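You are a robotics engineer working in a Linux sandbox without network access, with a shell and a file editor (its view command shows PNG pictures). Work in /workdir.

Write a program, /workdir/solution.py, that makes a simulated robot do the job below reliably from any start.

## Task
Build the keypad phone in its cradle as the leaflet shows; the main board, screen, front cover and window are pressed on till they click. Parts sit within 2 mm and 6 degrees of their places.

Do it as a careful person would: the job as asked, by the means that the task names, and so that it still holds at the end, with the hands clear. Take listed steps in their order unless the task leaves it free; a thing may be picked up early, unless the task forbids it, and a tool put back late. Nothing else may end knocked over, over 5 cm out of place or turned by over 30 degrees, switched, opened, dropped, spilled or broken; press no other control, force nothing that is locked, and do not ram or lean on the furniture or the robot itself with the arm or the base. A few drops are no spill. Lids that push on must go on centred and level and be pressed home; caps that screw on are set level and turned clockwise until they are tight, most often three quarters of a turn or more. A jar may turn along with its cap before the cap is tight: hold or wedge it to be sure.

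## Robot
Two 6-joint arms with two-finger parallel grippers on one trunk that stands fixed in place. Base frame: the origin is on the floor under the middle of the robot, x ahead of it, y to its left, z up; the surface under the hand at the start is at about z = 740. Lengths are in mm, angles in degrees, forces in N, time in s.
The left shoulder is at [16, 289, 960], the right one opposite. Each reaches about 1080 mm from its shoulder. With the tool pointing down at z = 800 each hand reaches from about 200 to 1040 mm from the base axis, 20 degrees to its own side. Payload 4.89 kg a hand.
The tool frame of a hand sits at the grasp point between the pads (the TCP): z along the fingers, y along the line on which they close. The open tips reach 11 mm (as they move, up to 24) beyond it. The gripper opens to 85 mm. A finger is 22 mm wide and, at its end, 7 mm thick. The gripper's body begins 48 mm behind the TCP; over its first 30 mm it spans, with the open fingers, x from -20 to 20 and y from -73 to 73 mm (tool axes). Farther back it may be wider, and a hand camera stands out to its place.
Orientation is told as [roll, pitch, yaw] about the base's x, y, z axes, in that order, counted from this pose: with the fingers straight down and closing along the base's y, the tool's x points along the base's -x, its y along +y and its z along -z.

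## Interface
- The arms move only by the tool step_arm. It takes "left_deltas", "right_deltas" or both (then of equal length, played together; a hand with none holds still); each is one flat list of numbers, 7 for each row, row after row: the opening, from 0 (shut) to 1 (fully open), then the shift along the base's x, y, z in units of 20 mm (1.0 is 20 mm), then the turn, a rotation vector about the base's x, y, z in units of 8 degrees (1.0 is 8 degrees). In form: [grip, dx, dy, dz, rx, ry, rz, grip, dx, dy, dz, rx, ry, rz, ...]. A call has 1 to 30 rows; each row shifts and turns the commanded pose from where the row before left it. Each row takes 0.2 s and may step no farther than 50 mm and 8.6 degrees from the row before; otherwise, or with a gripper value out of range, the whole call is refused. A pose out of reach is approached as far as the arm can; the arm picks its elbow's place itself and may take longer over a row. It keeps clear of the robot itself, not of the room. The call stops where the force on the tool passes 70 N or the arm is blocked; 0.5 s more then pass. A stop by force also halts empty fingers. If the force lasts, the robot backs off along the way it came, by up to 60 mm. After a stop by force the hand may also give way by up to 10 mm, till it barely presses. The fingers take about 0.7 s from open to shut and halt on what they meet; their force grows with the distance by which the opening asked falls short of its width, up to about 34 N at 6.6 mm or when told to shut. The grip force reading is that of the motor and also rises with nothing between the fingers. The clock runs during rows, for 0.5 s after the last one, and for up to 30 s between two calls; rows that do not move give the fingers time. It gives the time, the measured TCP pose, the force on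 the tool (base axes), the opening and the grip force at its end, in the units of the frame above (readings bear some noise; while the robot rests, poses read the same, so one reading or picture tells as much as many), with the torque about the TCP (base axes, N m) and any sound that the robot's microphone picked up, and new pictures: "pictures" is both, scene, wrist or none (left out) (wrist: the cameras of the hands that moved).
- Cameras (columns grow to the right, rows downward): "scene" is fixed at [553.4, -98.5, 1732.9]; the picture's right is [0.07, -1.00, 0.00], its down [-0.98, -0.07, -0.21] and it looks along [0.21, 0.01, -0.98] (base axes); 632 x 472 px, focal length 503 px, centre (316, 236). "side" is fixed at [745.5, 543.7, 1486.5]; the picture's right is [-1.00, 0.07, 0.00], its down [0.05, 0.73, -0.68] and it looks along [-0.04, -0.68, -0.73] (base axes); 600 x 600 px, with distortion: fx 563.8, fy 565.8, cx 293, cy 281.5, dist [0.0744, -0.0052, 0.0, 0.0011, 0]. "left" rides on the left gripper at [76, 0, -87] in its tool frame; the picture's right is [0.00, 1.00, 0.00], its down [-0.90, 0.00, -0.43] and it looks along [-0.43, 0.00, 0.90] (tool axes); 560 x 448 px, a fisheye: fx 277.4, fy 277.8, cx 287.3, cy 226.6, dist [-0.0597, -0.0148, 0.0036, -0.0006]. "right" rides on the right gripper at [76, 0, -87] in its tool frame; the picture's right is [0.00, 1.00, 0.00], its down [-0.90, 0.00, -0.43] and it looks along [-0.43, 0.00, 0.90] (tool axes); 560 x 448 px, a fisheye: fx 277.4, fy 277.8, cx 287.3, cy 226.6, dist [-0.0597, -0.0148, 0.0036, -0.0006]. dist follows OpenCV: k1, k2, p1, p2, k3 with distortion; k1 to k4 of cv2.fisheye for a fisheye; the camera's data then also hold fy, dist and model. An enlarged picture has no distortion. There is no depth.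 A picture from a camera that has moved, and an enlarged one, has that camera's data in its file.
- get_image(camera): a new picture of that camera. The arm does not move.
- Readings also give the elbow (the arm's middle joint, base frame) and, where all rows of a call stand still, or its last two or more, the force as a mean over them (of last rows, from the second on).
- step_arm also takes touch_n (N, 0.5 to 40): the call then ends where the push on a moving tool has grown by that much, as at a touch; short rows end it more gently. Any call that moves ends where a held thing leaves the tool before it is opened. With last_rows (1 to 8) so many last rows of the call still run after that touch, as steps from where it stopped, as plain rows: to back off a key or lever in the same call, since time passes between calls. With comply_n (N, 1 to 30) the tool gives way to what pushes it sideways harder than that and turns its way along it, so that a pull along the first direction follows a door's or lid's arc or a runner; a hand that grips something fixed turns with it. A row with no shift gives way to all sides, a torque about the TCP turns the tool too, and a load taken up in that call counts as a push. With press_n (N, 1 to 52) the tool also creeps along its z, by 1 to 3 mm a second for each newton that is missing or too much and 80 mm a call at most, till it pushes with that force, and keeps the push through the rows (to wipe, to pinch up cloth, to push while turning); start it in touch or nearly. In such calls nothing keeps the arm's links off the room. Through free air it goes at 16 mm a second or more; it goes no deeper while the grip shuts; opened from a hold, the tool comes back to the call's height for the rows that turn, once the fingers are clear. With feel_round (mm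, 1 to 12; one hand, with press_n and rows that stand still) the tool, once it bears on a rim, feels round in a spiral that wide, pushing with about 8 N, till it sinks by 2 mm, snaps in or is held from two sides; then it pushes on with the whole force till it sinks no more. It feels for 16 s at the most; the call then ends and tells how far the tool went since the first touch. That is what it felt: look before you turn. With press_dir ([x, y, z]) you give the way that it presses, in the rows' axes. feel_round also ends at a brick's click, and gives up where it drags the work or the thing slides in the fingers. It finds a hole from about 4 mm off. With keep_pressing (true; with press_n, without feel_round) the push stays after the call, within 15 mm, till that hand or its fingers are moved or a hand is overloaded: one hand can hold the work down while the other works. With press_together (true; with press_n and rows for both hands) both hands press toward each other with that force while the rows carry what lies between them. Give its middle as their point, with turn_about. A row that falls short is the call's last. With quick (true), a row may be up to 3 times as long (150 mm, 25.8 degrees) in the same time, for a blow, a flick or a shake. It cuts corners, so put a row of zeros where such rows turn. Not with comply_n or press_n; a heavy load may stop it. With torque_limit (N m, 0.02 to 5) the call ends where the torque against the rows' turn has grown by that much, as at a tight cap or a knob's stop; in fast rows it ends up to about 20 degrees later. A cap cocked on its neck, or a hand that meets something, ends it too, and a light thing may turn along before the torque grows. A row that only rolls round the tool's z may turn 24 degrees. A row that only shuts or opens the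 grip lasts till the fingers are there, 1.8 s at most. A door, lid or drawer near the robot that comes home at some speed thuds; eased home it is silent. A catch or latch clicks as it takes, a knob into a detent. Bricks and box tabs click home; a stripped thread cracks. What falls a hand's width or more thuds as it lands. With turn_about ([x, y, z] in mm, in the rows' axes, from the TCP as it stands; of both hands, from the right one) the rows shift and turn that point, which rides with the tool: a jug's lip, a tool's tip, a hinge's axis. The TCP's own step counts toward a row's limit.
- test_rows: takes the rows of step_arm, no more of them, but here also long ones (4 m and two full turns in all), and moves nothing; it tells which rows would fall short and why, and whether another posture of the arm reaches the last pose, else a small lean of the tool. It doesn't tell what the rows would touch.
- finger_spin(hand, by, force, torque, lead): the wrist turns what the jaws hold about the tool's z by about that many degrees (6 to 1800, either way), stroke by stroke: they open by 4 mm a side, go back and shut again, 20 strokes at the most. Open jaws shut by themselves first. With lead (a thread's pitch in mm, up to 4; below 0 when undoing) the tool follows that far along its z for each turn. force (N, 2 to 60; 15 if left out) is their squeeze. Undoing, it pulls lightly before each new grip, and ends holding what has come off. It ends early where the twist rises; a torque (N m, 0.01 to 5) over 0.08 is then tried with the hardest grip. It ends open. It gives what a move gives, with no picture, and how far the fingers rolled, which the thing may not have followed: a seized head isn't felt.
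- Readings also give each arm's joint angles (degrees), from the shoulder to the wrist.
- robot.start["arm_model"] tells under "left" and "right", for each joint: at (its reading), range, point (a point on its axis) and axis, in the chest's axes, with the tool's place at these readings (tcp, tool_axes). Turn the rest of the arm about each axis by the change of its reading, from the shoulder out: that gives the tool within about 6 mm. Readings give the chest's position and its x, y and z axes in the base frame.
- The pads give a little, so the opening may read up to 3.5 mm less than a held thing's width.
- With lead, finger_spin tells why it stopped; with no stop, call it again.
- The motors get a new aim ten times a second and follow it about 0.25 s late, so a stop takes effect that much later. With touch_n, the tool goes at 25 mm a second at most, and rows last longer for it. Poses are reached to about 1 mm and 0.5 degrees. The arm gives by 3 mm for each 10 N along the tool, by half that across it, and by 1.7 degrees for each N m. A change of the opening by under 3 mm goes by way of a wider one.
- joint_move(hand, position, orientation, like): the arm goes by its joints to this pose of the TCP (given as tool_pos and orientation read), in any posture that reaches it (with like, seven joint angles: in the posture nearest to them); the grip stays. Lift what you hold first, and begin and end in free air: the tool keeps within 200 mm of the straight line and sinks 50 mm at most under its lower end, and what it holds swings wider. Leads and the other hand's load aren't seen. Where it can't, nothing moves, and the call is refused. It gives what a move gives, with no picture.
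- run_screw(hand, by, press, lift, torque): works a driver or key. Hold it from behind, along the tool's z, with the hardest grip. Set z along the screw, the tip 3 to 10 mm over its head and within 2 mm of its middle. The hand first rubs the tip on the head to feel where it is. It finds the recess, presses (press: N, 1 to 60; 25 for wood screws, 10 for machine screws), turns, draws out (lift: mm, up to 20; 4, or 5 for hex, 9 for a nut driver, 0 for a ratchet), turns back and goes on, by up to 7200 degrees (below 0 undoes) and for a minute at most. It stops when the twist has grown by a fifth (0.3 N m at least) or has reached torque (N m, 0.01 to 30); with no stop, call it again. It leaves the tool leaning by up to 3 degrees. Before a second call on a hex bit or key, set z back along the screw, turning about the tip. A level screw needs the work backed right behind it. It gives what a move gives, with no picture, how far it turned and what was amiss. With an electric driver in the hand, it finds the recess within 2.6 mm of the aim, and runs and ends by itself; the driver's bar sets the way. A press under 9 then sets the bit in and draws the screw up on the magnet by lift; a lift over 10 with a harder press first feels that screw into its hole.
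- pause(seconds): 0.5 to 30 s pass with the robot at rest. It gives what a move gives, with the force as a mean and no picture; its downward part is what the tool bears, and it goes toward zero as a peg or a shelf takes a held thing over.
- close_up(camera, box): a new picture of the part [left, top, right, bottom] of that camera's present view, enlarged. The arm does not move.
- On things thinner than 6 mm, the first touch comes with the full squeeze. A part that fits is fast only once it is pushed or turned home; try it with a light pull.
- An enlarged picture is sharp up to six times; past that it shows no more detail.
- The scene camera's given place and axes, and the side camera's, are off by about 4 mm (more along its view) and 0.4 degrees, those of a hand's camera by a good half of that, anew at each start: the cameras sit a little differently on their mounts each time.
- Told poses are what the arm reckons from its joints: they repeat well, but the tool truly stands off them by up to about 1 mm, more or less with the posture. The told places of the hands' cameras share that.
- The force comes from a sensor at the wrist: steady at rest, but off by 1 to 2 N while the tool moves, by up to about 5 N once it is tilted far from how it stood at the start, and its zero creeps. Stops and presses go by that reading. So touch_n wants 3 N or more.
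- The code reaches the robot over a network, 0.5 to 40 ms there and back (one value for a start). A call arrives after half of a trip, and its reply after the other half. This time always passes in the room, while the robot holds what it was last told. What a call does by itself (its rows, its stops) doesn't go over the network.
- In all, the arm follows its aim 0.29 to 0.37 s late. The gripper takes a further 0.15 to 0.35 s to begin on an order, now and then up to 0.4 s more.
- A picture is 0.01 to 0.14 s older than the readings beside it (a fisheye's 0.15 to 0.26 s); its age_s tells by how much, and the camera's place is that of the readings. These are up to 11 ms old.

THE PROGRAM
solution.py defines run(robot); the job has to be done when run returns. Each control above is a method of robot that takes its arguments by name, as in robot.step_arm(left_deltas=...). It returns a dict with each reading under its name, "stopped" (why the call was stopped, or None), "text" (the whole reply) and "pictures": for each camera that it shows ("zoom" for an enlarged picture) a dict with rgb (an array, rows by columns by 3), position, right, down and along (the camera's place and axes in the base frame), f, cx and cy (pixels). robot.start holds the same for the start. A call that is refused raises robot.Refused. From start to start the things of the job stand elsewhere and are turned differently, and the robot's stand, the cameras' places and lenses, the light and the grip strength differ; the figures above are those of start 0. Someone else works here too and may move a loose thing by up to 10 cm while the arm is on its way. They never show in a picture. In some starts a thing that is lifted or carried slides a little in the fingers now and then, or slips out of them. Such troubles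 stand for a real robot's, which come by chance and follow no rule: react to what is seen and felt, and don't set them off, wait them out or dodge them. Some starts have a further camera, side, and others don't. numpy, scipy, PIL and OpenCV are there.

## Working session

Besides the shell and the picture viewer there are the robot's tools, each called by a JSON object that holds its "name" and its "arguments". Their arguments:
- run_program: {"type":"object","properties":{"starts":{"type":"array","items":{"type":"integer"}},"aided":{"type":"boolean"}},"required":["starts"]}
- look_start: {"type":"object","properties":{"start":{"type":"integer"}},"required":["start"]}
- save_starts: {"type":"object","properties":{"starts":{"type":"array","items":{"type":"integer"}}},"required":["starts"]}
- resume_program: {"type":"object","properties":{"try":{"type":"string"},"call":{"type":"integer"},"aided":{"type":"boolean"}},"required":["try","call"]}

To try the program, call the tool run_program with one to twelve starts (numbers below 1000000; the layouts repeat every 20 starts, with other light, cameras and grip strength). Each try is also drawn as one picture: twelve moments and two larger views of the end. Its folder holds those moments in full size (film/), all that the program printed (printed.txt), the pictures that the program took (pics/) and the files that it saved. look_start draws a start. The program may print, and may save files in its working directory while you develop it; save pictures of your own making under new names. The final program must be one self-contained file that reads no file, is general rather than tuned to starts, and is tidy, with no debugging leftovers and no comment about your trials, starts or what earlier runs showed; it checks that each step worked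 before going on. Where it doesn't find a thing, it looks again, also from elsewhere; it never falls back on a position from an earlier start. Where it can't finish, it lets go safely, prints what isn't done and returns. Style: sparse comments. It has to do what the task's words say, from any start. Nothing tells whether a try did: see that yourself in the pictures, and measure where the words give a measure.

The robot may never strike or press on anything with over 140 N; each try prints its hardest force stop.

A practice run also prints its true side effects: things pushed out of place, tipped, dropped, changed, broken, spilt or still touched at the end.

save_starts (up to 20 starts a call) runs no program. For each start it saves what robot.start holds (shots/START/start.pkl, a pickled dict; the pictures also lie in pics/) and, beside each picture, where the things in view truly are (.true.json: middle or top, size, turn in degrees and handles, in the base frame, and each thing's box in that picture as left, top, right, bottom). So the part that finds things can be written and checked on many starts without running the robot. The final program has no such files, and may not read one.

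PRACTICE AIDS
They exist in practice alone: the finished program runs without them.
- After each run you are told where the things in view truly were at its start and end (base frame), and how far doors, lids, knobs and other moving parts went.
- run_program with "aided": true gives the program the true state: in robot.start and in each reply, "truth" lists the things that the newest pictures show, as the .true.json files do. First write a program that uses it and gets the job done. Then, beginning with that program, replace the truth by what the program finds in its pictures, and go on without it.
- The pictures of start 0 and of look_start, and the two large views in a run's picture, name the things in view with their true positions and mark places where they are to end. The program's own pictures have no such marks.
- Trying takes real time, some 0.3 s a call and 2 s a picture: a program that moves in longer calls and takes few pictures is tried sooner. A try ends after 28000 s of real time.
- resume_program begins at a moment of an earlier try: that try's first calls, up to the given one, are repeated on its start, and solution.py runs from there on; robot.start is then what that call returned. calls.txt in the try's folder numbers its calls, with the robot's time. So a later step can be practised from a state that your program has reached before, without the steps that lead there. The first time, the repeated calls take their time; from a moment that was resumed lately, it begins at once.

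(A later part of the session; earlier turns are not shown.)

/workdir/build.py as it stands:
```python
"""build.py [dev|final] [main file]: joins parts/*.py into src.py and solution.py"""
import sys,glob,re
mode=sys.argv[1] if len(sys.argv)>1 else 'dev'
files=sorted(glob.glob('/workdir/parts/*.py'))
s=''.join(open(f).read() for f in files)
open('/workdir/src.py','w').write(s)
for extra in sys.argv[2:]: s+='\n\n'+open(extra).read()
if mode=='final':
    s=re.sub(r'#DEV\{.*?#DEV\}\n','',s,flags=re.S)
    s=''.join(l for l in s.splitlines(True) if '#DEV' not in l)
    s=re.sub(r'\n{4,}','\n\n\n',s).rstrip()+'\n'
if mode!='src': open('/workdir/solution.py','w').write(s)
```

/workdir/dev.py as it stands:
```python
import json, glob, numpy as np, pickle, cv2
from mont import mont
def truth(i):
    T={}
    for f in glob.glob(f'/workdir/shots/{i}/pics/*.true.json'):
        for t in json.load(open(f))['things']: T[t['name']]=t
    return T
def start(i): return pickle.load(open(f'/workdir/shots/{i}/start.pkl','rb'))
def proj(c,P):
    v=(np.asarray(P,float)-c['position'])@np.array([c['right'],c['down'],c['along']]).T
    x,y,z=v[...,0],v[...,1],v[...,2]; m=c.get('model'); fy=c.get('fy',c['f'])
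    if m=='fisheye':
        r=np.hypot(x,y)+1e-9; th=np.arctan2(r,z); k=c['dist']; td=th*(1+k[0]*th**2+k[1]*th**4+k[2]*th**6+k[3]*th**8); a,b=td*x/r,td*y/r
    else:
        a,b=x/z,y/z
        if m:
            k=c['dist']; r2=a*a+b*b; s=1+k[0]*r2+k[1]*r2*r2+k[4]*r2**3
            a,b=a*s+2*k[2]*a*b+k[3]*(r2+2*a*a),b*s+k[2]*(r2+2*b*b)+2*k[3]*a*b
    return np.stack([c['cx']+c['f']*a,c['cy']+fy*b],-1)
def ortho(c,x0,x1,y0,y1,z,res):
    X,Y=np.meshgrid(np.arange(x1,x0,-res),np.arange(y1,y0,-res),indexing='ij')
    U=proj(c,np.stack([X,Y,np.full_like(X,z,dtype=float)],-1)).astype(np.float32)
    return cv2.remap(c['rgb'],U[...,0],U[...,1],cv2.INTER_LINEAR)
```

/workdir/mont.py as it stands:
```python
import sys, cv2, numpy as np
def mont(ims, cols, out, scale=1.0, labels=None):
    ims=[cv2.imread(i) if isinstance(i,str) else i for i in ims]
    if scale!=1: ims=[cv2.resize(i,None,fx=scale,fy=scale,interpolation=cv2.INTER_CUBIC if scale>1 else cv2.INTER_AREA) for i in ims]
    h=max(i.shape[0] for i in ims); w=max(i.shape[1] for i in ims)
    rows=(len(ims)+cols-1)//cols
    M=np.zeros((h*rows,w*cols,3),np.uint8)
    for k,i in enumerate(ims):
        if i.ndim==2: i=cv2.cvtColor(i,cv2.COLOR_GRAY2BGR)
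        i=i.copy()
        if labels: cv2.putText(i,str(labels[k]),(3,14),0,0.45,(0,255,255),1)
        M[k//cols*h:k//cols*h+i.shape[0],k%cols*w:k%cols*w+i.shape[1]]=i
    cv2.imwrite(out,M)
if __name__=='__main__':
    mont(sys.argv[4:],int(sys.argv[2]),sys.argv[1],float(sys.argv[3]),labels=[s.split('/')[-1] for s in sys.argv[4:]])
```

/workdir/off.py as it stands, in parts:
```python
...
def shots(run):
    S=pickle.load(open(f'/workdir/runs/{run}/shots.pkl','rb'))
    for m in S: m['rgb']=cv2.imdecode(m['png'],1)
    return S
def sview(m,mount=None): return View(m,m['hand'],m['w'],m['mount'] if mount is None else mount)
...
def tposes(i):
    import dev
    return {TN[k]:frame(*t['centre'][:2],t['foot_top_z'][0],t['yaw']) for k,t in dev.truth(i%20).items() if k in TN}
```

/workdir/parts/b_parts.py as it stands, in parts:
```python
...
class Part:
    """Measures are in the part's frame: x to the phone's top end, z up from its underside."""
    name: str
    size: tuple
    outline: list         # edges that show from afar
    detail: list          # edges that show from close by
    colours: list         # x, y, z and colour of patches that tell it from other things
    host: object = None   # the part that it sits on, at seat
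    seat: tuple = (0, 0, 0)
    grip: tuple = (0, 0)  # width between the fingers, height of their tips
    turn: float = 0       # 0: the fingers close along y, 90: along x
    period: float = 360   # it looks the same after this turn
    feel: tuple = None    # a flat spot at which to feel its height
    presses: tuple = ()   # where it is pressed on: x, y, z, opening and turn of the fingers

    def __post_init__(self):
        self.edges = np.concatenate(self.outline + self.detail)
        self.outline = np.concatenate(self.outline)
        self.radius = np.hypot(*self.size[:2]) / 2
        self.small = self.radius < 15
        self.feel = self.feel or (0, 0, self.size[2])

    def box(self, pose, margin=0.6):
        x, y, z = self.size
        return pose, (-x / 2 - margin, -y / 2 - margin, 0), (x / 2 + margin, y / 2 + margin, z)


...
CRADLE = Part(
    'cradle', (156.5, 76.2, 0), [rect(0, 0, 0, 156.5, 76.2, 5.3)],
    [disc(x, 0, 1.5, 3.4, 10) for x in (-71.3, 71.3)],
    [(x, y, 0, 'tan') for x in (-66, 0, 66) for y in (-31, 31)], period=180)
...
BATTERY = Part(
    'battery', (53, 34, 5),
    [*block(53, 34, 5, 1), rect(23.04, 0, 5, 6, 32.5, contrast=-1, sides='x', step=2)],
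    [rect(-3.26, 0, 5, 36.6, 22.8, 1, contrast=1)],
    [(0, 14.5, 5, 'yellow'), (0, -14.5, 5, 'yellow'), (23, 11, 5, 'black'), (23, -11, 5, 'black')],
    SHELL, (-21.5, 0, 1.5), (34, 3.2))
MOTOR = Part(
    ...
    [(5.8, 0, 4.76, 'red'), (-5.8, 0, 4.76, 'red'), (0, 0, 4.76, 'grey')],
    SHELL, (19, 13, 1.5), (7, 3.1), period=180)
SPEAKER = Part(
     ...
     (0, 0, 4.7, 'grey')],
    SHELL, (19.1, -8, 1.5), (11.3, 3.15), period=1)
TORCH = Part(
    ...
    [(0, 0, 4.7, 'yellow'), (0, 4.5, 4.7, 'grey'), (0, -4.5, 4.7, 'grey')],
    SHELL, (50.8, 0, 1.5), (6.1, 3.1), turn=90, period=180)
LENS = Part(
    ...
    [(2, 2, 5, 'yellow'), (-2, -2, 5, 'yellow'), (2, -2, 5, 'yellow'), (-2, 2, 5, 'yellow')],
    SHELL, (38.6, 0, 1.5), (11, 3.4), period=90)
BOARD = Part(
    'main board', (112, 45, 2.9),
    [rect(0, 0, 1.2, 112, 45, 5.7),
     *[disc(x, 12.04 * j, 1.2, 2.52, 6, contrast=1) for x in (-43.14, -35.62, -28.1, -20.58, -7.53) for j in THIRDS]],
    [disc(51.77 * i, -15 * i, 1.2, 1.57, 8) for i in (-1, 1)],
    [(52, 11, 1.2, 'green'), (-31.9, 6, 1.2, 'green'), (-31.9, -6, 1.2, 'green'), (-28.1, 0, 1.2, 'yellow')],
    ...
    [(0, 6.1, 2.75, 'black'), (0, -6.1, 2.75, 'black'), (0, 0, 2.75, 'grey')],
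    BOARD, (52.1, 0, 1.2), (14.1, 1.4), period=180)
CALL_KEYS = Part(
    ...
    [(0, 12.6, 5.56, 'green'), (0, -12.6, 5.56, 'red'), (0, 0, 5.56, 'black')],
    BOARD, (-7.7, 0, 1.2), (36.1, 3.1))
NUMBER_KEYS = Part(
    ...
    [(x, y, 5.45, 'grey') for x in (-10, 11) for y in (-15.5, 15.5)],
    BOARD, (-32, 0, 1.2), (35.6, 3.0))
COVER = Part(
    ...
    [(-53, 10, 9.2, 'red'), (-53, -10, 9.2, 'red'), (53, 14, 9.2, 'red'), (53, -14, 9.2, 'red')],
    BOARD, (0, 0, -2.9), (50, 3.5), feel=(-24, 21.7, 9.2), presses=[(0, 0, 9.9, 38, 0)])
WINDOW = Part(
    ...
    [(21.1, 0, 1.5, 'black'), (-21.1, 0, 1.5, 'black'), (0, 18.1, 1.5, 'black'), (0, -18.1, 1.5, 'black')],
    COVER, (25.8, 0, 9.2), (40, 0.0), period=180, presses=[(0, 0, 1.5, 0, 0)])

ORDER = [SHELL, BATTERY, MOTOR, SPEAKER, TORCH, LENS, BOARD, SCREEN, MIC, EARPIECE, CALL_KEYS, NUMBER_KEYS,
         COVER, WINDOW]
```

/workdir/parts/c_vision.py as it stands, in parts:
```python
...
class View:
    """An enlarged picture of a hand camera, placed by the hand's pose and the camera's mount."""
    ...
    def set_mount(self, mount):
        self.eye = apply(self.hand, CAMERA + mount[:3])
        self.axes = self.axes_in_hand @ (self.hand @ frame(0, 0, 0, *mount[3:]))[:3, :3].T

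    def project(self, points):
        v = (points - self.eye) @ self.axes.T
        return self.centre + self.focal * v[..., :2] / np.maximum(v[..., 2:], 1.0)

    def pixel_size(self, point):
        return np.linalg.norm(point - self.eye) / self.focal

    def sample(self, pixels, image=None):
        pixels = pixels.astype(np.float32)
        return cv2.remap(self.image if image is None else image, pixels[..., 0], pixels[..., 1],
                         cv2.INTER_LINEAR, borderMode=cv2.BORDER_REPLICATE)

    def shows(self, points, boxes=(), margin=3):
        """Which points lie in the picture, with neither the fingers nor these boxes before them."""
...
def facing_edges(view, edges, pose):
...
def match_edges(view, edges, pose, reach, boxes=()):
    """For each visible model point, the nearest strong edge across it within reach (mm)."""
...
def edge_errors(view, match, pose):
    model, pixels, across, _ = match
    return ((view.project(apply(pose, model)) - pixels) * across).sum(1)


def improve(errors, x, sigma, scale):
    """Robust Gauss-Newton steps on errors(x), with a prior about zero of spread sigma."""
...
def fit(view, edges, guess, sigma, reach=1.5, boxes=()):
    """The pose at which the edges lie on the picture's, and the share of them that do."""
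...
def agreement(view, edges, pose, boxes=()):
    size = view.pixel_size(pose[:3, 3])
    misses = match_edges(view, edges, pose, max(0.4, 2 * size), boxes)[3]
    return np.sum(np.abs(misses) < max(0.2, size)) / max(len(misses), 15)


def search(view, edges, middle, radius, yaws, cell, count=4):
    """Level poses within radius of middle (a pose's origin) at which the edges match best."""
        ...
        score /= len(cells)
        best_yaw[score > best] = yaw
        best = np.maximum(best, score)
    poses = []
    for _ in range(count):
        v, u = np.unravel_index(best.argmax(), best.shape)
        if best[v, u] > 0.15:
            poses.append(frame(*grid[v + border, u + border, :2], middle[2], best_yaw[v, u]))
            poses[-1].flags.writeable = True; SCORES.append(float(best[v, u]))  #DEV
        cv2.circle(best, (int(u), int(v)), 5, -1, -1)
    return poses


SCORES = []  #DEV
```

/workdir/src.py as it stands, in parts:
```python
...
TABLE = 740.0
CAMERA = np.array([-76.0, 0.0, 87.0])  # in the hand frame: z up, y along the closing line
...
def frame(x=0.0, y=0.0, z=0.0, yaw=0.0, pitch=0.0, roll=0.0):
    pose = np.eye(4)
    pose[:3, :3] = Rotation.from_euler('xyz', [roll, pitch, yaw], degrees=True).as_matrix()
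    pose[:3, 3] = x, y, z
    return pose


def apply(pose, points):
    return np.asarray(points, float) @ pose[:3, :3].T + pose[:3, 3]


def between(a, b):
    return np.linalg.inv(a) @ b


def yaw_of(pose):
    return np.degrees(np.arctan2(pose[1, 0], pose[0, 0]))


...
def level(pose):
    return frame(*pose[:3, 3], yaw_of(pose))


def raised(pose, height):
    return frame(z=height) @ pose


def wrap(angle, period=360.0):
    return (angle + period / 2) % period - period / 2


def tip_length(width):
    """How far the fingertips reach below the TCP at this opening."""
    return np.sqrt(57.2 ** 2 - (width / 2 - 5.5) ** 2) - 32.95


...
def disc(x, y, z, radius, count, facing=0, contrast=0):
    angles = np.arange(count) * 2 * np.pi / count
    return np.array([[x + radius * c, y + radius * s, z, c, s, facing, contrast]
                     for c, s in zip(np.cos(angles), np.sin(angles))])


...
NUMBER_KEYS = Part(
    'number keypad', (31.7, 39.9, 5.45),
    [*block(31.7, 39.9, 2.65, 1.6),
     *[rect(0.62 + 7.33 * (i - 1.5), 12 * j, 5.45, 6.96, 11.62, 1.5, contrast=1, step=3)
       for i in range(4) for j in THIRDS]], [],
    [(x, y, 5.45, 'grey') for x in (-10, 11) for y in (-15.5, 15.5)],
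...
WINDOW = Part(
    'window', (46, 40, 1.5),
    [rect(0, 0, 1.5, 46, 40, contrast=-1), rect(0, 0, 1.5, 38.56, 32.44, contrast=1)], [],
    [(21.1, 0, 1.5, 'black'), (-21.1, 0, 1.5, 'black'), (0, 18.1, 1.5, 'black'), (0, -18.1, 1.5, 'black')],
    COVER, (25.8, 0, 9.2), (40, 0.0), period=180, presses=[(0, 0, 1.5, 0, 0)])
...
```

```bash
cd /workdir && cat > parts/d_arm.py <<'E'
# ---------------------------------------------------------------- the arms

class Trouble(Exception):
    """A step did not work; it may be tried again."""


CRUISE = 806.0  # TCP height at which fingers and load clear all that lies on the bench


def numbers(pose):
    roll, pitch, yaw = Rotation.from_matrix(pose[:3, :3]).as_euler('xyz', degrees=True)
    return np.array([*pose[:3, 3], yaw, pitch, roll])


class Arm:
    """Aims and readings are x, y, z, yaw, pitch and roll of the TCP."""

    def __init__(self, robot, name):
        self.robot, self.name = robot, name
        self.shoulder = np.array(robot.start['arm_model'][name]['point'][0][:2]) + robot.start['chest position'][:2]
        self.lens = robot.start['pictures'][name]
        self.mount = np.zeros(6)
        self.cradle = None  # as this arm reckons it
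        self.parked = False
        self.opening = 85.0
        self.read(robot.start)
        self.aim = self.measured.copy()

    def read(self, reply):
        self.reply = reply
        self.measured = np.r_[reply[self.name + '_tool_pos'], reply[self.name + '_orientation'][::-1]]
        self.pose = frame(*self.measured)
        self.width = reply[self.name + '_grip_width']
        self.force = np.array(reply[self.name + '_force'])

    @property
    def tip_height(self):
        return self.measured[2] - tip_length(self.width)

    def spare_reach(self, point):
        span = 100 + np.sqrt(817.0 ** 2 - (max(point[2], CRUISE) - 718) ** 2)
        return np.hypot(span, 127) - np.linalg.norm(point[:2] - self.shoulder)

    def within_reach(self, pose, margin=15):
        pose = pose.copy()
        inward = self.shoulder - pose[:2, 3]
        pose[:2, 3] += inward / np.linalg.norm(inward) * max(0, margin - self.spare_reach(pose[:3, 3]))
        return pose

    def play(self, aims, **options):
        """Runs one row for each aim; returns why it stopped, if it did."""
        self.parked = False
        for first in range(0, len(aims), 30):
            rows = []
            for aim in aims[first:first + 30]:
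                step = np.round(aim - self.aim, 1)
                turn = frame(*self.aim + step)[:3, :3] @ frame(*self.aim)[:3, :3].T
                rows += [np.clip((self.opening + 0.4) / 85, 0, 1) if self.opening else 0, *step[:3] / 20,
                         *Rotation.from_matrix(turn).as_rotvec(degrees=True) / 8]
                self.aim = self.aim + step
            self.read(self.robot.step_arm(**{self.name + '_deltas': [float(v) for v in rows]}, **options))
            trace(self, len(rows) // 7, options)  #DEV
            if self.reply['stopped']:
                return self.reply['stopped']
        return None

    def wait(self, rows=2, **options):
        return self.play([self.aim] * rows, **options)

    def follow(self, aims):
        stop = self.play([*aims, aims[-1], aims[-1]])
        if not stop and np.abs(self.measured - self.aim).max() > 1.2:
            stop = self.wait(3)
        miss = self.measured - self.aim
        if stop or np.abs(miss).max() > 3.0:
            self.aim = self.measured.copy()
            raise Trouble(f'the {self.name} arm did not get there ({stop or "it fell short"})')
        self.aim = self.aim + np.where(np.abs(miss) > 0.9, 0.7, 0.12) * miss

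    def move(self, *poses, step=45.0):
        aims = [self.aim]
        for goal in map(numbers, poses):
            leg = goal - aims[-1]
            count = int(max(np.linalg.norm(leg[:3]) / step, np.abs(leg[3:]).sum() / 8.2)) + 1
            aims += list(np.linspace(aims[-1], goal, count + 1)[1:])
        self.follow(aims[1:])

    def travel(self, pose, opening=None):
        """Goes up, across and down; the fingers open or shut on the way."""
        here = frame(*self.aim)
        top = max(CRUISE, here[2, 3], pose[2, 3])
        self.opening = self.opening if opening is None else opening
        self.move(raised(here, top - here[2, 3]), raised(pose, top - pose[2, 3]), pose)

    def settle(self, pose, tolerance):
        """The arm stops anywhere in its dead band, so it comes at the pose anew until it is close."""
        goal, tolerance = numbers(pose), np.array(tolerance, float)
        for attempt in range(25):
            off = np.abs(self.measured - goal) > tolerance * 1.04 ** attempt
            if not off.any():
                break
            sign = (-1) ** attempt
            away = goal + off * (2.4 + attempt * 0.37 % 1.2) * np.array([sign, sign, 1, sign / 2, sign / 2, sign / 2])
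            self.follow([away, *np.linspace(away, goal, 4)])

    def lower(self, depth, force=3.0, step=1.0):
        """Goes down by depth at most; tells whether it met something."""
        aims = np.linspace(self.aim, self.aim - [0, 0, depth, 0, 0, 0], int(depth / step) + 2)[1:]
        stop = self.play([*aims, aims[-1]], touch_n=force)
        if stop:
            self.aim[2] = self.measured[2]
        return bool(stop)

    def rise(self, height):
        self.move(raised(frame(*self.aim), height), step=6.0)

    def set_opening(self, opening):
        self.opening = opening
        self.wait(3)

    def park(self):
        if not self.parked:
            self.travel(frame(self.shoulder[0] + 370, self.shoulder[1] * 1.12, TABLE + 240), 85.0)
            self.parked = True

    def look(self, points):
        """An enlarged picture that takes in these points."""
        down = np.array([0.9025, 0, 0.4306])
        v = apply(np.linalg.inv(self.pose), points) - CAMERA - self.mount[:3]
        v = v @ np.array([(0, 1, 0), down, np.cross((0, 1, 0), down)]).T
        off_axis = np.linalg.norm(v[:, :2], axis=1) + 1e-9
        angle = np.arctan2(off_axis, v[:, 2])
        bent = angle * np.polyval([*self.lens['dist'][::-1], 1], angle ** 2)
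        pixels = self.lens['f'] * v[:, :2] * (bent / off_axis)[:, None] + (self.lens['cx'], self.lens['cy'])
        limits = np.array(self.lens['rgb'].shape[1::-1])
        half = np.clip(np.ptp(pixels, axis=0) / 2 + 3, 40, limits / 2)
        middle = np.clip((pixels.min(0) + pixels.max(0)) / 2, half, limits - half)
        box = [int(v) for v in (*(middle - half), *(middle + half))]
        picture = self.robot.close_up(camera=self.name, box=box)['pictures']['zoom']
        keep(picture, self, box)  #DEV
        return View(picture, self.pose, self.width, self.mount)


def around(point, radius):
    return point + radius * disc(0, 0, 0, 1, 12)[:, :3]


#DEV{
SHOTS = []
TAG = ['']
CALLS = [0]


def log(*a):
    with open('log.txt', 'a') as f:
        print(*a, file=f)


def keep(picture, arm, box):
    CALLS[0] += 1
    m = {k: v for k, v in picture.items() if k != 'rgb'}
    m.update(png=cv2.imencode('.png', picture['rgb'])[1], hand=arm.pose, w=arm.width, mount=arm.mount.copy(), arm=arm.name, tag=TAG[0], box=box)
    SHOTS.append(m)
    log(f'    [picture {len(SHOTS) - 1} {TAG[0]} box {box} f {picture["f"]}]')


def trace(arm, rows, options):
    CALLS[0] += 1
    r = arm.reply
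    extra = {k: v for k, v in r.items() if k not in ('text', 'pictures', 'stopped', 't') and not k.startswith(('left', 'right', 'chest', 'truth'))}
    log(f'      #{CALLS[0]} {arm.name[0]} t={r["t"]:.1f} n={rows} at', np.round(arm.measured, 1), 'err', np.round(arm.measured - arm.aim, 1), 'F', arm.force, f'o={arm.opening:.1f} w={arm.width} g={r[arm.name + "_grasp_force"]}', options or '', (r['stopped'] or '')[:110], extra or '')
    if 'press_n' in options: log('        TEXT', [l for l in r['text'].splitlines() if not l.startswith(('left', 'right', 'chest', 't:'))])


def dump():
    pickle.dump(SHOTS, open('shots.pkl', 'wb'))


np.set_printoptions(suppress=True, linewidth=250, precision=2)
#DEV}
E
python3 - <<'E'
import re
p='/workdir/parts/c_vision.py'; s=open(p).read()
s=s.replace("""            poses[-1].flags.writeable = True; SCORES.append(float(best[v, u]))  #DEV
""","")
s=s.replace("SCORES = []  #DEV\n",'''COLOURS = {  # ranges of hue, saturation and value
    'red': (-20, 15, 0.22, 1, 0.2, 2), 'orange': (14, 38, 0.22, 1, 0.3, 2), 'yellow': (34, 85, 0.12, 1, 0.35, 2),
    'tan': (28, 65, 0.12, 0.7, 0.3, 2), 'green': (95, 170, 0.14, 1, 0.12, 2), 'blue': (200, 255, 0.12, 1, 0.1, 2),
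    'grey': (-60, 300, 0, 0.25, 0.45, 2), 'black': (-60, 300, 0, 1, 0, 0.52)}


def coloured(view, points, names):
    hsv = cv2.cvtColor(view.sample(view.project(points)[None]) / 255, cv2.COLOR_RGB2HSV)[0]
    hsv[:, 0] = wrap(hsv[:, 0] - 120) + 120
    ranges = np.array([COLOURS[name] for name in names])
    return ((hsv >= ranges[:, ::2]) & (hsv <= ranges[:, 1::2])).all(1)


def likeness(view, part, pose):
    points = apply(pose, [patch[:3] for patch in part.colours])
    right = coloured(view, points, [patch[3] for patch in part.colours])[view.shows(points)]
    return agreement(view, part.outline, pose) * (right.mean() if len(right) else 0.0)


def spot(view, part, guess, radius, turn=180.0, height=4.0):
    """Likeness and pose of the best match within radius and turn of the guess."""
    cell = max(1.2 * view.pixel_size(guess[:3, 3]), part.radius / 30, radius / 150)
    turn = min(turn, part.period / 2)
    yaws = yaw_of(guess) + np.linspace(-turn, turn, 2 * int(np.radians(turn) * part.radius / cell / 1.2) + 1)
    sigma = (3, 3, height, min(4.0, turn / 50 if part.period < 5 else 4.0), 0.01, 0.01)
    found = [fit(view, part.outline, pose, sigma, 2 * cell)[0]
             for pose in search(view, part.outline, guess[:3, 3], radius, yaws, cell, 3)]
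    return max(((likeness(view, part, pose), pose) for pose in found), key=lambda m: m[0], default=(0.0, guess))


''')
open(p,'w').write(s)
E
cat > parts/e_job.py <<'E'
# ---------------------------------------------------------------- the job

FOUND = 0.45  # the least likeness at which a thing counts as seen


class Job:
    def __init__(self, robot):
        self.arms = [Arm(robot, 'left'), Arm(robot, 'right')]
        self.places = {}                  # where each thing was last seen
        self.seats = {CRADLE: np.eye(4)}  # the built parts, in the cradle's frame

    def use(self, arm):
        for other in self.arms:
            if other is not arm:
                other.park()
        return arm

    def nearest_arm(self, point):
        return max(self.arms, key=lambda arm: arm.spare_reach(point))

    # ------------------------------------------------------------ finding things

    def overlook(self, place, radius):
        arm = self.use(self.nearest_arm(place[:3, 3]))
        arm.travel(arm.within_reach(frame(*place[:3, 3] + (-40, 0, 1.5 * radius))), 85.0)
        return arm.look(around(place[:3, 3], radius))

    def survey(self, parts, xs, ys):
        TAG[0] = 'survey'  #DEV
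        best = {part: FOUND for part in parts}
        for y in ys:
            for x in xs:
                tile = frame(x, y, TABLE + 8, -90)
                view = self.overlook(tile, 190)
                for part in parts:
                    score, pose = spot(view, part, tile, 125)
                    if score > 0.3: log('  seen', part.name, round(score, 2), numbers(pose)[:4])  #DEV
                    if score > best[part]:
                        best[part], self.places[part] = score, pose
        return [part for part in parts if best[part] == FOUND]

    def find(self, parts):
        missing = self.survey(parts, (580, 800), (330, 110, -110, -330))
        if missing:
            missing = self.survey(missing, (470, 690, 890), (440, 220, 0.1, -220, -440))
        if missing:
            raise Trouble(f'the {missing[0].name} is not to be seen')

    def seek(self, part):
        """Looks for a part about its last place, then all over the bench."""
        TAG[0] = 'seek ' + part.name  #DEV
        last = self.places[part]
        for x, y in ((0, 0), (0, 1), (0, -1), (-1, 0), (1, 0), (1, 1), (-1, 1), (-1, -1), (1, -1)):
            tile = frame(last[0, 3] + 90 * x, last[1, 3] + 110 * y, TABLE + 8, yaw_of(last))
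            score, pose = spot(self.overlook(tile, 100), part, tile, 100 - part.radius / 2)
            log('  seek', part.name, round(score, 2), numbers(pose)[:4])  #DEV
            if score > FOUND + 0.1:
                self.places[part] = pose
                return
        self.find([part])

    def locate(self, arm, part, yaw, height=0.0):
        """A close look at a part; if it has been moved, it is sought before the step is given up."""
        TAG[0] = 'locate ' + part.name  #DEV
        last = self.places[part]
        arm.travel(arm.within_reach(frame(*last[:2, 3], CRUISE + height, yaw) @ frame(40)), 0.0 if part.small else 60.0)
        view = arm.look(around(last[:3, 3], part.radius + 14))
        score, pose = spot(view, part, last, 14, 12)
        log('  locate', part.name, round(score, 2), numbers(pose), 'moved', numbers(between(last, pose))[:4])  #DEV
        if score < FOUND:
            self.seek(part)
            raise Trouble(f'the {part.name} was not where it had been')
        self.places[part] = pose
        return view

    def feel(self, arm, pose, point, yaw):
        """How much higher than thought this point of a part is, by a touch of the shut fingers."""
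        point = apply(pose, point)
        arm.travel(frame(*point[:2], point[2] + 9 + tip_length(0), yaw), 0.0)
        if not arm.lower(20):
            raise Trouble('the fingers felt nothing')
        excess = arm.tip_height - point[2]
        arm.rise(8)
        return excess

    def calibrate(self, arm, part):
        """Finds how the hand's camera sits, from a touch and from views round a large thing."""
        views, matches = [], []
        for yaw, height in ((-90, 0), (90, 0), (0, 90), (0, 0)):
            view = self.locate(self.use(arm), part, yaw, height)
            pose = fit(view, part.edges, self.places[part], (3, 3, 3, 3, 1, 1))[0]
            views.append(view)
            matches.append(match_edges(view, part.edges, pose, 0.4))
        pose = self.places[part]
        pose = raised(pose, self.feel(arm, pose, part.feel, yaw))

        def errors(x):
            for view in views:
                view.set_mount(x[6:])
            return np.concatenate([edge_errors(v, m, pose @ frame(*x[:6])) for v, m in zip(views, matches)])

        x = np.zeros(12)
        for scale in (4, 1, 0.25):
            x = improve(errors, x, np.array([9, 9, 0.002, 5, 0.05, 0.05, 4, 4, 4, 0.4, 0.4, 0.4]), scale)
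        log('CAL', arm.name, part.name, 'mount', x[6:], 'pose', numbers(pose @ frame(*x[:6])), 'median', np.median(np.abs(errors(x))).round(3))  #DEV
        if np.median(np.abs(errors(x))) > 0.3:
            raise Trouble('the views do not agree')
        arm.mount, self.places[part] = x[6:], pose @ frame(*x[:6])
        if part is CRADLE:
            arm.cradle = self.places[part]

    def see_phone(self, arm, part, held=None):
        """The present pose of the part's seat, from a picture of the cradle and what it holds."""
        corners = apply(arm.cradle, CRADLE.outline[:, :3])
        seat = (arm.cradle @ self.seat_of(part))[:3, 3]
        view = arm.look(corners[np.linalg.norm(corners - seat, axis=1) < 105])
        cradle, hosts = arm.cradle, [part.host]
        while hosts[0] is not CRADLE:
            hosts.insert(0, hosts[0].host)
        top = (part, arm.pose @ held) if held is not None else (part, arm.cradle @ self.seat_of(part))
        for host in hosts:
            later = [*self.seats][[*self.seats].index(host) + 1:]
            boxes = [p.box(cradle @ self.seats[p]) for p in later] + [top[0].box(top[1], 1.2)]
            guess = cradle @ self.seats[host]
            sigma = (1, 1, 0.1, 0.5, 0.05, 0.05) if host is CRADLE else (0.2, 0.2, 0.1, 0.2, 0.05, 0.05)
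            pose, share = fit(view, host.edges, guess, sigma, 2.0 if host is CRADLE else 0.8, boxes)
            log('  phone:', host.name, round(share, 2), numbers(between(guess, pose)))  #DEV
            if host is CRADLE:
                cradle = pose
            elif share > 0.4:
                self.seats[host] = between(cradle, pose)
        return cradle @ self.seat_of(part), view

    def seat_of(self, part):
        return self.seats[part.host] @ frame(*part.seat)

    # ------------------------------------------------------------ handling

    def plan(self, part):
        """The hand's pose on the part, and the turn by which the part may go in."""
        width, tips = part.grip
        phone, lying = yaw_of(self.places[CRADLE]), yaw_of(self.places[part])
        options = []
        for half in (0, 180):
            for turn in (0, 180) if part.period < 360 else (0,):
                yaws = wrap(np.array([lying, phone + turn]) + part.turn + half)
                cost = np.abs(yaws).max() // 125 * 10 + turn / 60 + (wrap(half + turn) != 0) * np.sign(part.seat[0])
                cost += np.abs(yaws[0]) / 200
                shift = part.shift if turn == 0 else -part.shift
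                options.append((cost, frame(shift, 0, tips + tip_length(width), part.turn + half), turn))
        return min(options, key=lambda option: option[0])[1:]

    def pick(self, arm, part, hold):
        """Takes the part; returns its pose in the hand."""
        width = part.grip[0]
        view = self.locate(arm, part, yaw_of(self.places[part] @ hold))
        pose = self.places[part]
        excess = self.feel(arm, pose, part.feel, yaw_of(pose @ hold))
        sight = pose[:3, 3] - view.eye
        pose = frame(*sight * excess / sight[2]) @ pose
        pose, share = fit(view, part.edges, pose, (2, 2, 0.002, 0.02 if part.period < 5 else 3, 0.01, 0.01))
        log('  felt', round(excess, 2), 'pose', numbers(pose), round(share, 2))  #DEV
        self.places[part] = pose
        goal = level(pose) @ hold
        arm.opening = width + 9
        arm.move(raised(frame(*arm.aim), 2), raised(goal, part.size[2] + 4), step=10)
        if arm.lower(arm.aim[2] - goal[2, 3], step=2.0):
            arm.rise(15)
            raise Trouble(f'the fingers met something by the {part.name}')
        arm.settle(goal, (2, 2, 0.2, 2, 2, 2))
        arm.set_opening(width - 3)
        held = between(arm.pose, pose)
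        log('  held', numbers(held), 'w', arm.width)  #DEV
        held = frame(held[0, 3], 0, held[2, 3], -yaw_of(hold))
        arm.rise(12)
        return held

    def see_hold(self, arm, part, held):
        guess = arm.pose @ held
        view = arm.look(around(guess[:3, 3], part.radius + 6))
        score, pose = spot(view, part, guess, 8, 3, 0.01)
        tilt = 0.3 if part.small else 2.0
        pose = frame(*pose[:3, 3] - guess[:3, 3]) @ guess
        pose, share = fit(view, part.edges, pose, (1, 1, 0.03, 0.02 if part.period < 5 else 1, tilt, tilt), 1.0)
        log('  in hand', round(score, 2), round(share, 2), numbers(between(guess, pose)))  #DEV
        if score < 0.3:
            raise Trouble(f'the {part.name} is not in the hand')
        return between(arm.pose, pose)

    def place(self, arm, part, held, turn):
        TAG[0] = 'place ' + part.name  #DEV
        above = frame(0, 0, part.hover, turn)
        arm.travel(arm.cradle @ self.seat_of(part) @ above @ np.linalg.inv(held))
        held = self.see_hold(arm, part, held)
        seat = self.see_phone(arm, part, held)[0]
        goal = seat @ above @ np.linalg.inv(held)
        log('  correction', numbers(between(arm.pose, goal)))  #DEV
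        angle = np.degrees(0.2 / part.radius)
        arm.settle(goal, (0.17, 0.17, 1, angle, 2 * angle, 2 * angle))
        touched = arm.lower(part.hover + 2)
        miss = numbers(between(seat @ frame(yaw=turn), arm.pose @ held))
        log('  DOWN', part.name, touched, miss, 'tips', round(arm.tip_height - (arm.pose @ held)[2, 3], 2), 'F', arm.force)  #DEV
        arm.set_opening(part.grip[0] + 2.5)
        arm.rise(14)
        return seat

    def press(self, arm, part, seat):
        for x, y, z, opening, turn in part.presses:
            point = apply(seat, (x, y, z))
            arm.travel(frame(*point[:2], point[2] + 8 + tip_length(opening), arm.aim[3]), opening)
            arm.lower(12)
            log('  before press', round(arm.tip_height - point[2], 2))  #DEV
            for force in (8, 14, 20, 28, 36, 45, 52):
                arm.wait(8, press_n=force)
                log('  press', force, round(arm.tip_height - point[2], 2))  #DEV
                if 'click' in arm.reply['text']:
                    break
            arm.aim[2] = arm.measured[2]
            arm.play([arm.aim + (0, 0, 12, 0, 0, 0)] * 4)
            arm.aim = arm.measured.copy()

    def inspect(self, arm, part):
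        TAG[0] = 'inspect ' + part.name  #DEV
        seat = arm.cradle @ self.seat_of(part)
        arm.travel(arm.within_reach(frame(*seat[:2, 3], CRUISE, arm.aim[3]) @ frame(25)), 85.0)
        seat, view = self.see_phone(arm, part)
        tilt = 0.3 if part.small else 1.0
        edges = part.edges[part.edges[:, 5] == 0]
        pose, share = fit(view, edges, seat, (1, 1, 0.05, 0.02 if part.period < 5 else 2, tilt, tilt), 1.5)
        log('  INSPECT', part.name, round(share, 2), round(likeness(view, part, pose), 2), numbers(between(seat, pose)))  #DEV
        self.seats[part] = self.seat_of(part) @ between(seat, pose)

    def fit_in(self, part):
        log('PART', part.name)  #DEV
        if part not in self.places:
            self.places[part] = self.kit
            self.seek(part)
        hold, turn = self.plan(part)
        points = [self.places[part][:3, 3], (self.places[CRADLE] @ self.seat_of(part))[:3, 3]]
        able = [arm for arm in self.arms if arm.cradle is not None]
        arm = self.use(max(able, key=lambda arm: min(map(arm.spare_reach, points))))
        held = self.pick(arm, part, hold)
        seat = self.place(arm, part, held, turn)
        if part.presses:
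            self.press(arm, part, seat)
        else:
            excess = self.feel(arm, seat, np.add(part.feel, (part.shift, 0, 0)), arm.aim[3])
            log('  TAP', part.name, round(excess, 2))  #DEV
        self.inspect(arm, part)

    def build(self):
        self.find([CRADLE] + [part for part in ORDER if not part.small])
        middle = (self.places[BATTERY] + self.places[BOARD])[:3, 3] / 2
        self.kit = frame(*middle, yaw_of(self.places[BATTERY]))
        for arm in self.arms:
            if arm.spare_reach(self.places[CRADLE][:3, 3]) > 5:
                self.calibrate(arm, CRADLE)
        for part in ORDER:
            self.fit_in(part)


def run(robot):
    job = Job(robot)
    try:
        job.build()
    except Trouble as trouble:
        print(trouble)
    finally:
        dump()  #DEV
    for arm in job.arms:
        arm.park()
E
python3 - <<'E'
p='/workdir/parts/b_parts.py'; s=open(p).read()
s=s.replace("""    period: float = 360 ""","""    shift: float = 0      # along x, from its middle to that of the fingers
    hover: float = 8      # height over the seat at which it is lined up
    period: float = 360 """)
s=s.replace("BOARD, (52.1, 0, 1.2), (14.1, 1.4), period=180)","BOARD, (52.1, 0, 1.2), (14.1, 1.4), shift=7.3, period=180)")
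s=s.replace("BOARD, (-7.7, 0, 1.2), (36.1, 3.1))","BOARD, (-7.7, 0, 1.2), (36.1, 3.4), shift=-3)")
s=s.replace("BOARD, (-32, 0, 1.2), (35.6, 3.0))","BOARD, (-32, 0, 1.2), (35.6, 3.3))")
s=s.replace("BOARD, (0, 0, -2.9), (50, 3.5), feel","SHELL, (0, 0, 4.2), (50, 3.5), hover=13, feel")
s=s.replace("(40, 0.0), period=180","(40, 0.4), period=180")
s=s.replace("(34, 3.2))","(34, 3.4))").replace("(7, 3.1)","(7, 3.3)").replace("(11.3, 3.15)","(11.3, 3.25)").replace("(6.1, 3.1)","(6.1, 3.3)").replace("(11, 3.4)","(11, 3.6)")
open(p,'w').write(s)
E
python3 build.py dev && python3 -c "
import dev; s=dev.start(0); print([k for k in s]); print(s['arm_model']['left'].keys(), s['arm_model']['left']['point'][0])
from off import *
for i in range(0,10,3):
    S=shots(f'008_start{i}'); T=tposes(i); t0=time.time()
    for p in [CRADLE]+[p for p in ORDER if not p.small]:
        out=[]
        for m in S:
            if m['tag'][0]=='f': continue
            x,y=[float(v) for v in m['tag'].split()[1:]]
            sc,pose=spot(sview(m),p,frame(x,y,748,-90),125)
            out.append((round(sc,2), round(np.linalg.norm((pose-T[p])[:2,3])) if p in T else pose[:2,3].round(), round(wrap(yaw_of(pose)-yaw_of(T[p]),p.period)) if p in T else 0))
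        print(i,p.name,sorted(out,key=lambda o:-o[0])[:4])
    print(time.time()-t0)
"
```

```text
['stopped', 'text', 't', 'left_tool_pos', 'left_orientation', 'left_force', 'left_wrist_torque', 'left_grip_width', 'left_grasp_force', 'left_joint angles', 'left_elbow', 'right_tool_pos', 'right_orientation', 'right_force', 'right_wrist_torque', 'right_grip_width', 'right_grasp_force', 'right_joint angles', 'right_elbow', 'chest position', 'chest axes', 'pictures', 'arm_model']
dict_keys(['at', 'range', 'point', 'axis', 'slides', 'tcp', 'tool_axes']) [60.0, 420.0, 0.0]
0 cradle [(np.float64(1.0), array([787., -89.]), 0), (np.float64(0.19), array([601., 176.]), 0), (np.float64(0.0), array([759., 162.]), 0), (np.float64(0.0), array([600., 344.]), 0)]
0 back shell [(np.float64(0.88), 3, 1), (np.float64(0.81), 3, 1), (np.float64(0.11), 308, -73), (np.float64(0.0), 241, -101)]
0 battery [(np.float64(0.9), 6, -1), (np.float64(0.63), 144, -156), (np.float64(0.57), 181, 179), (np.float64(0.46), 166, -180)]
0 main board [(np.float64(0.92), 6, -2), (np.float64(0.68), 59, 179), (np.float64(0.67), 67, 178), (np.float64(0.66), 59, 179)]
0 screen [(np.float64(0.93), 9, 0), (np.float64(0.62), 593, -169), (np.float64(0.0), 451, -13), (np.float64(0.0), 364, -12)]
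0 call keypad [(np.float64(0.84), 2, -1), (np.float64(0.28), 541, -4), (np.float64(0.23), 169, -61), (np.float64(0.21), 727, -168)]
0 number keypad [(np.float64(0.73), 6, 180), (np.float64(0.71), 13, -179), (np.float64(0.58), 446, 77), (np.float64(0.22), 280, -13)]
0 front cover [(np.float64(1.0), 2, 0), (np.float64(0.24), 58, -4), (np.float64(0.19), 57, -5), (np.float64(0.0), 432, -131)]
0 window [(np.float64(0.95), 501, 77), (np.float64(0.94), 75, 90), (np.float64(0.74), 102, 28), (np.float64(0.69), 243, 85)]
14.53947401046753
3 cradle [(np.float64(1.0), array([689.,   7.]), 0), (np.float64(1.0), array([689.,   7.]), 0), (np.float64(1.0), array([692.,  10.]), 0), (np.float64(1.0), array([692.,  10.]), 0)]
3 back shell [(np.float64(0.8), 3, -2), (np.float64(0.38), 232, -67), (np.float64(0.32), 315, 24), (np.float64(0.17), 309, 119)]
3 battery [(np.float64(0.98), 4, -180), (np.float64(0.47), 242, -122), (np.float64(0.47), 420, -9), (np.float64(0.46), 454, 170)]
3 main board [(np.float64(0.83), 4, -1), (np.float64(0.29), 194, 97), (np.float64(0.0), 226, 59), (np.float64(0.0), 416, 178)]
3 screen [(np.float64(1.0), 3, 0), (np.float64(0.92), 5, -2), (np.float64(0.0), 480, -81), (np.float64(0.0), 286, -84)]
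3 call keypad [(np.float64(0.88), 3, 2), (np.float64(0.45), 504, 18), (np.float64(0.28), 140, -179), (np.float64(0.24), 570, 9)]
3 number keypad [(np.float64(0.67), 7, 179), (np.float64(0.65), 213, 177), (np.float64(0.44), 65, 90), (np.float64(0.31), 295, -79)]
3 front cover [(np.float64(0.9), 2, 0), (np.float64(0.64), 324, 5), (np.float64(0.58), 277, 15), (np.float64(0.13), 354, 15)]
3 window [(np.float64(0.86), 535, -81), (np.float64(0.77), 306, -85), (np.float64(0.73), 215, 14), (np.float64(0.64), 473, 8)]
12.26294207572937
6 cradle [(np.float64(1.0), array([639.,   8.]), 0), (np.float64(1.0), array([638.,  14.]), 0), (np.float64(0.42), array([ 827., -210.]), 0), (np.float64(0.41), array([ 833., -227.]), 0)]
6 back shell [(np.float64(0.96), 5, 0), (np.float64(0.88), 3, -1), (np.float64(0.17), 503, 55), (np.float64(0.0), 411, -129)]
6 battery [(np.float64(0.99), 4, 0), (np.float64(0.78), 1, 0), (np.float64(0.56), 292, 89), (np.float64(0.44), 615, -91)]
6 main board [(np.float64(0.91), 2, 0), (np.float64(0.56), 10, -2), (np.float64(0.32), 625, 89), (np.float64(0.27), 276, -91)]
6 screen [(np.float64(0.94), 4, 0), (np.float64(0.78), 572, 175), (np.float64(0.0), 365, -5), (np.float64(0.0), 288, 82)]
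6 call keypad [(np.float64(0.81), 3, -1), (np.float64(0.78), 4, -1), (np.float64(0.57), 468, 176), (np.float64(0.53), 244, 84)]
6 number keypad [(np.float64(0.76), 7, 1), (np.float64(0.38), 285, -91), (np.float64(0.35), 347, 86), (np.float64(0.33), 328, -97)]
6 front cover [(np.float64(1.0), 4, 0), (np.float64(0.54), 345, -130), (np.float64(0.39), 294, -38), (np.float64(0.27), 316, -117)]
6 window [(np.float64(0.83), 4, 1), (np.float64(0.77), 407, 83), (np.float64(0.76), 459, 86), (np.float64(0.76), 248, -11)]
14.228247880935669
9 cradle [(np.float64(1.0), array([738.,   6.]), 0), (np.float64(1.0), array([741.,  11.]), 0), (np.float64(0.33), array([ 700., -318.]), 0), (np.float64(0.18), array([739., 275.]), 0)]
9 back shell [(np.float64(0.96), 5, 0), (np.float64(0.84), 2, 0), (np.float64(0.0), 228, -61), (np.float64(0.0), 227, -152)]
9 battery [(np.float64(0.97), 4, 180), (np.float64(0.64), 209, 163), (np.float64(0.47), 446, -18), (np.float64(0.46), 508, -18)]
9 main board [(np.float64(0.91), 5, 0), (np.float64(0.59), 6, -2), (np.float64(0.32), 627, -107), (np.float64(0.27), 189, -107)]
9 screen [(np.float64(0.88), 5, -1), (np.float64(0.62), 331, -171), (np.float64(0.0), 428, 19), (np.float64(0.0), 486, -71)]
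9 call keypad [(np.float64(0.77), 2, 0), (np.float64(0.51), 456, -161), (np.float64(0.27), 683, -178), (np.float64(0.21), 409, 92)]
9 number keypad [(np.float64(0.7), 1, 1), (np.float64(0.36), 307, -88), (np.float64(0.36), 63, 90), (np.float64(0.33), 438, -71)]
9 front cover [(np.float64(0.91), 0, 0), (np.float64(0.57), 7, -179), (np.float64(0.0), 425, 16), (np.float64(0.0), 422, -75)]
9 window [(np.float64(0.78), 4, 0), (np.float64(0.77), 498, -71), (np.float64(0.68), 3, 0), (np.float64(0.59), 441, 19)]
15.523134469985962
```

```bash
cd /workdir && cat > t3.py <<'E'
from off import *
ims=[];lab=[]
def top(v,pose,z,hx,hy,res):
    X,Y=np.meshgrid(np.arange(-hx,hx,res),np.arange(hy,-hy,-res)); P=apply(pose,np.stack([X,Y,np.full_like(X,z)],-1))
    return np.clip(v.sample(v.project(P)),0,255).astype(np.uint8)[:,:,::-1]
if __name__=='__main__':
  for p in (BATTERY,NUMBER_KEYS,WINDOW):
    for i in range(10):
        S=shots(f'008_start{i}'); t=tposes(i)[p]; cs=[np.array([float(v) for v in m['tag'].split()[1:]]) for m in S]
        k=min((k for k in range(9) if k!=4),key=lambda k:np.abs(cs[k]-t[:2,3]).max())
        ims.append(top(sview(S[k]),t,4,38,38,.5)); lab.append(i)
  mont(ims,10,'v/a.png',1,lab)
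E
python3 t3.py
```

```text
(no output)
```

View /workdir/v/a.png

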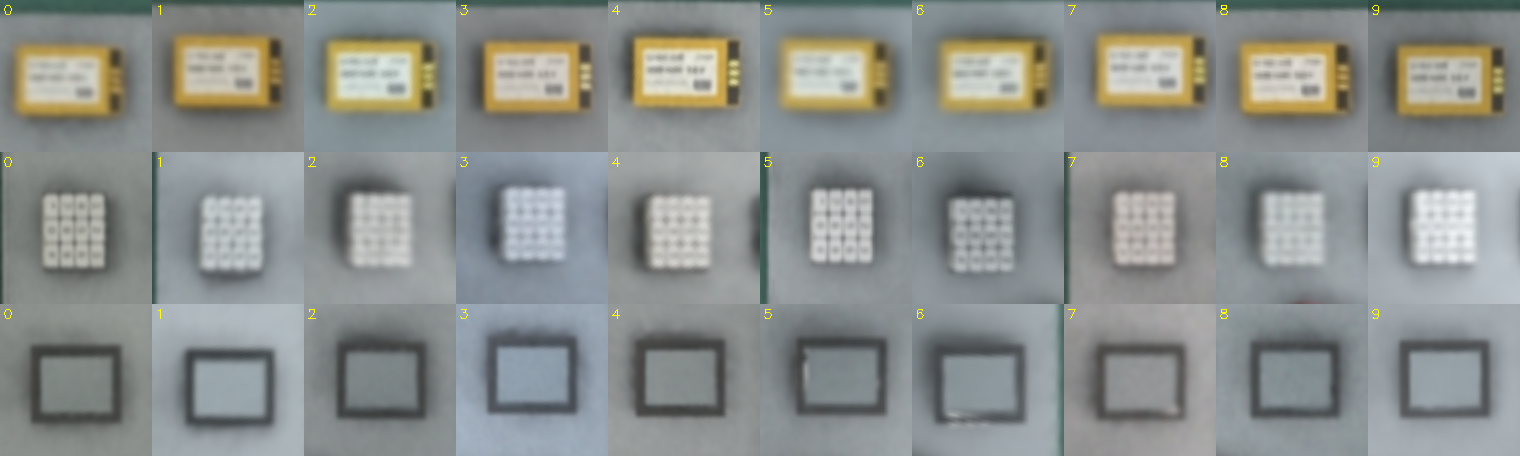

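```bash
cd /workdir && python3 - <<'E'
p='/workdir/parts/c_vision.py'; s=open(p).read()
old=s[s.index("def likeness("):s.index("def spot(")]
new='''def crispness(view, edges, pose, boxes=()):
    """How clearly the picture has edges along the model's, from 0 to 1."""
    edges, points, normals = facing_edges(view, edges, pose)
    step = max(0.15, view.pixel_size(pose[:3, 3]))
    seen = view.shows(points, boxes)
    across, along = (np.diff(view.sample(view.project(np.stack([points - step * d, points + step * d]))), axis=0)[0]
                     for d in (normals, np.cross(pose[:3, 2], normals)))
    across[edges[:, 6] * across.sum(1) > 0] = 0
    across, along = (across ** 2).sum(1), (along ** 2).sum(1)
    return ((across - along) / (across + along + (5 + 4 * view.noise) ** 2))[seen].sum() / max(seen.sum(), len(seen) / 3)


def likeness(view, part, pose):
    points = apply(pose, [patch[:3] for patch in part.colours])
    right = coloured(view, points, [patch[3] for patch in part.colours])[view.shows(points)]
    shape = max(0.0, crispness(view, part.outline, pose)) * agreement(view, part.outline, pose)
    return np.sqrt(shape) * (right.mean() if len(right) else 0.0)


'''
s=s.replace(old,new)
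open(p,'w').write(s)
E
python3 build.py dev && cat > t4.py <<'E'
from off import *
for i in range(0,10):
    S=shots(f'008_start{i}'); T=tposes(i); t0=time.time(); line=f'{i} '
    for p in [p for p in ORDER if not p.small]:
        good=[0];bad=[0];flip=[0]
        for m in S:
            if m['tag'][0]=='f': continue
            x,y=[float(v) for v in m['tag'].split()[1:]]
            sc,pose=spot(sview(m),p,frame(x,y,748,-90),125)
            (bad if np.linalg.norm((pose-T[p])[:2,3])>14 else good if abs(wrap(yaw_of(pose)-yaw_of(T[p]),p.period))<10 else flip).append(sc)
        line+=f'| {p.name[:8]} {max(good):.2f} {max(bad):.2f} '+(f'F{max(flip):.2f}' if max(flip) else '')
    print(line)
E
python3 t4.py
```

```text
0 | back she 0.80 0.09 | battery 0.87 0.58 | main boa 0.83 0.56 | screen 0.88 0.55 | call key 0.83 0.25 | number k 0.00 0.24 F0.48| front co 0.96 0.21 | window 0.00 0.80 
1 | back she 0.79 0.53 | battery 0.93 0.37 | main boa 0.86 0.20 | screen 0.79 0.53 | call key 0.76 0.65 | number k 0.00 0.44 | front co 0.93 0.50 | window 0.90 0.76 
2 | back she 0.79 0.11 | battery 0.91 0.43 | main boa 0.85 0.00 | screen 0.91 0.00 | call key 0.00 0.68 F0.28| number k 0.00 0.40 F0.47| front co 0.92 0.61 | window 0.79 0.63 
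3 | back she 0.80 0.33 | battery 0.00 0.41 F0.94| main boa 0.85 0.25 | screen 0.96 0.00 | call key 0.83 0.35 | number k 0.00 0.45 F0.45| front co 0.86 0.64 | window 0.74 0.69 
4 | back she 0.78 0.00 | battery 0.00 0.43 F0.91| main boa 0.91 0.25 | screen 0.96 0.00 | call key 0.83 0.66 | number k 0.44 0.41 | front co 0.89 0.53 | window 0.73 0.59 
5 | back she 0.70 0.23 | battery 0.80 0.39 F0.88| main boa 0.00 0.50 | screen 0.95 0.33 | call key 0.84 0.66 | number k 0.44 0.28 F0.39| front co 0.94 0.67 | window 0.88 0.67 
6 | back she 0.89 0.10 | battery 0.94 0.48 | main boa 0.89 0.24 | screen 0.87 0.64 | call key 0.78 0.47 | number k 0.00 0.43 | front co 0.94 0.53 | window 0.85 0.73 
7 | back she 0.71 0.48 | battery 0.00 0.55 F0.88| main boa 0.84 0.23 | screen 0.87 0.54 | call key 0.78 0.45 | number k 0.43 0.29 | front co 0.91 0.00 | window 0.82 0.61 
8 | back she 0.78 0.13 | battery 0.93 0.47 | main boa 0.84 0.48 | screen 0.80 0.57 | call key 0.81 0.44 | number k 0.50 0.36 | front co 0.95 0.00 | window 0.85 0.66 
9 | back she 0.92 0.00 | battery 0.00 0.57 F0.92| main boa 0.90 0.24 | screen 0.85 0.52 | call key 0.82 0.40 | number k 0.42 0.39 | front co 0.88 0.00 F0.64| window 0.80 0.63 
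```

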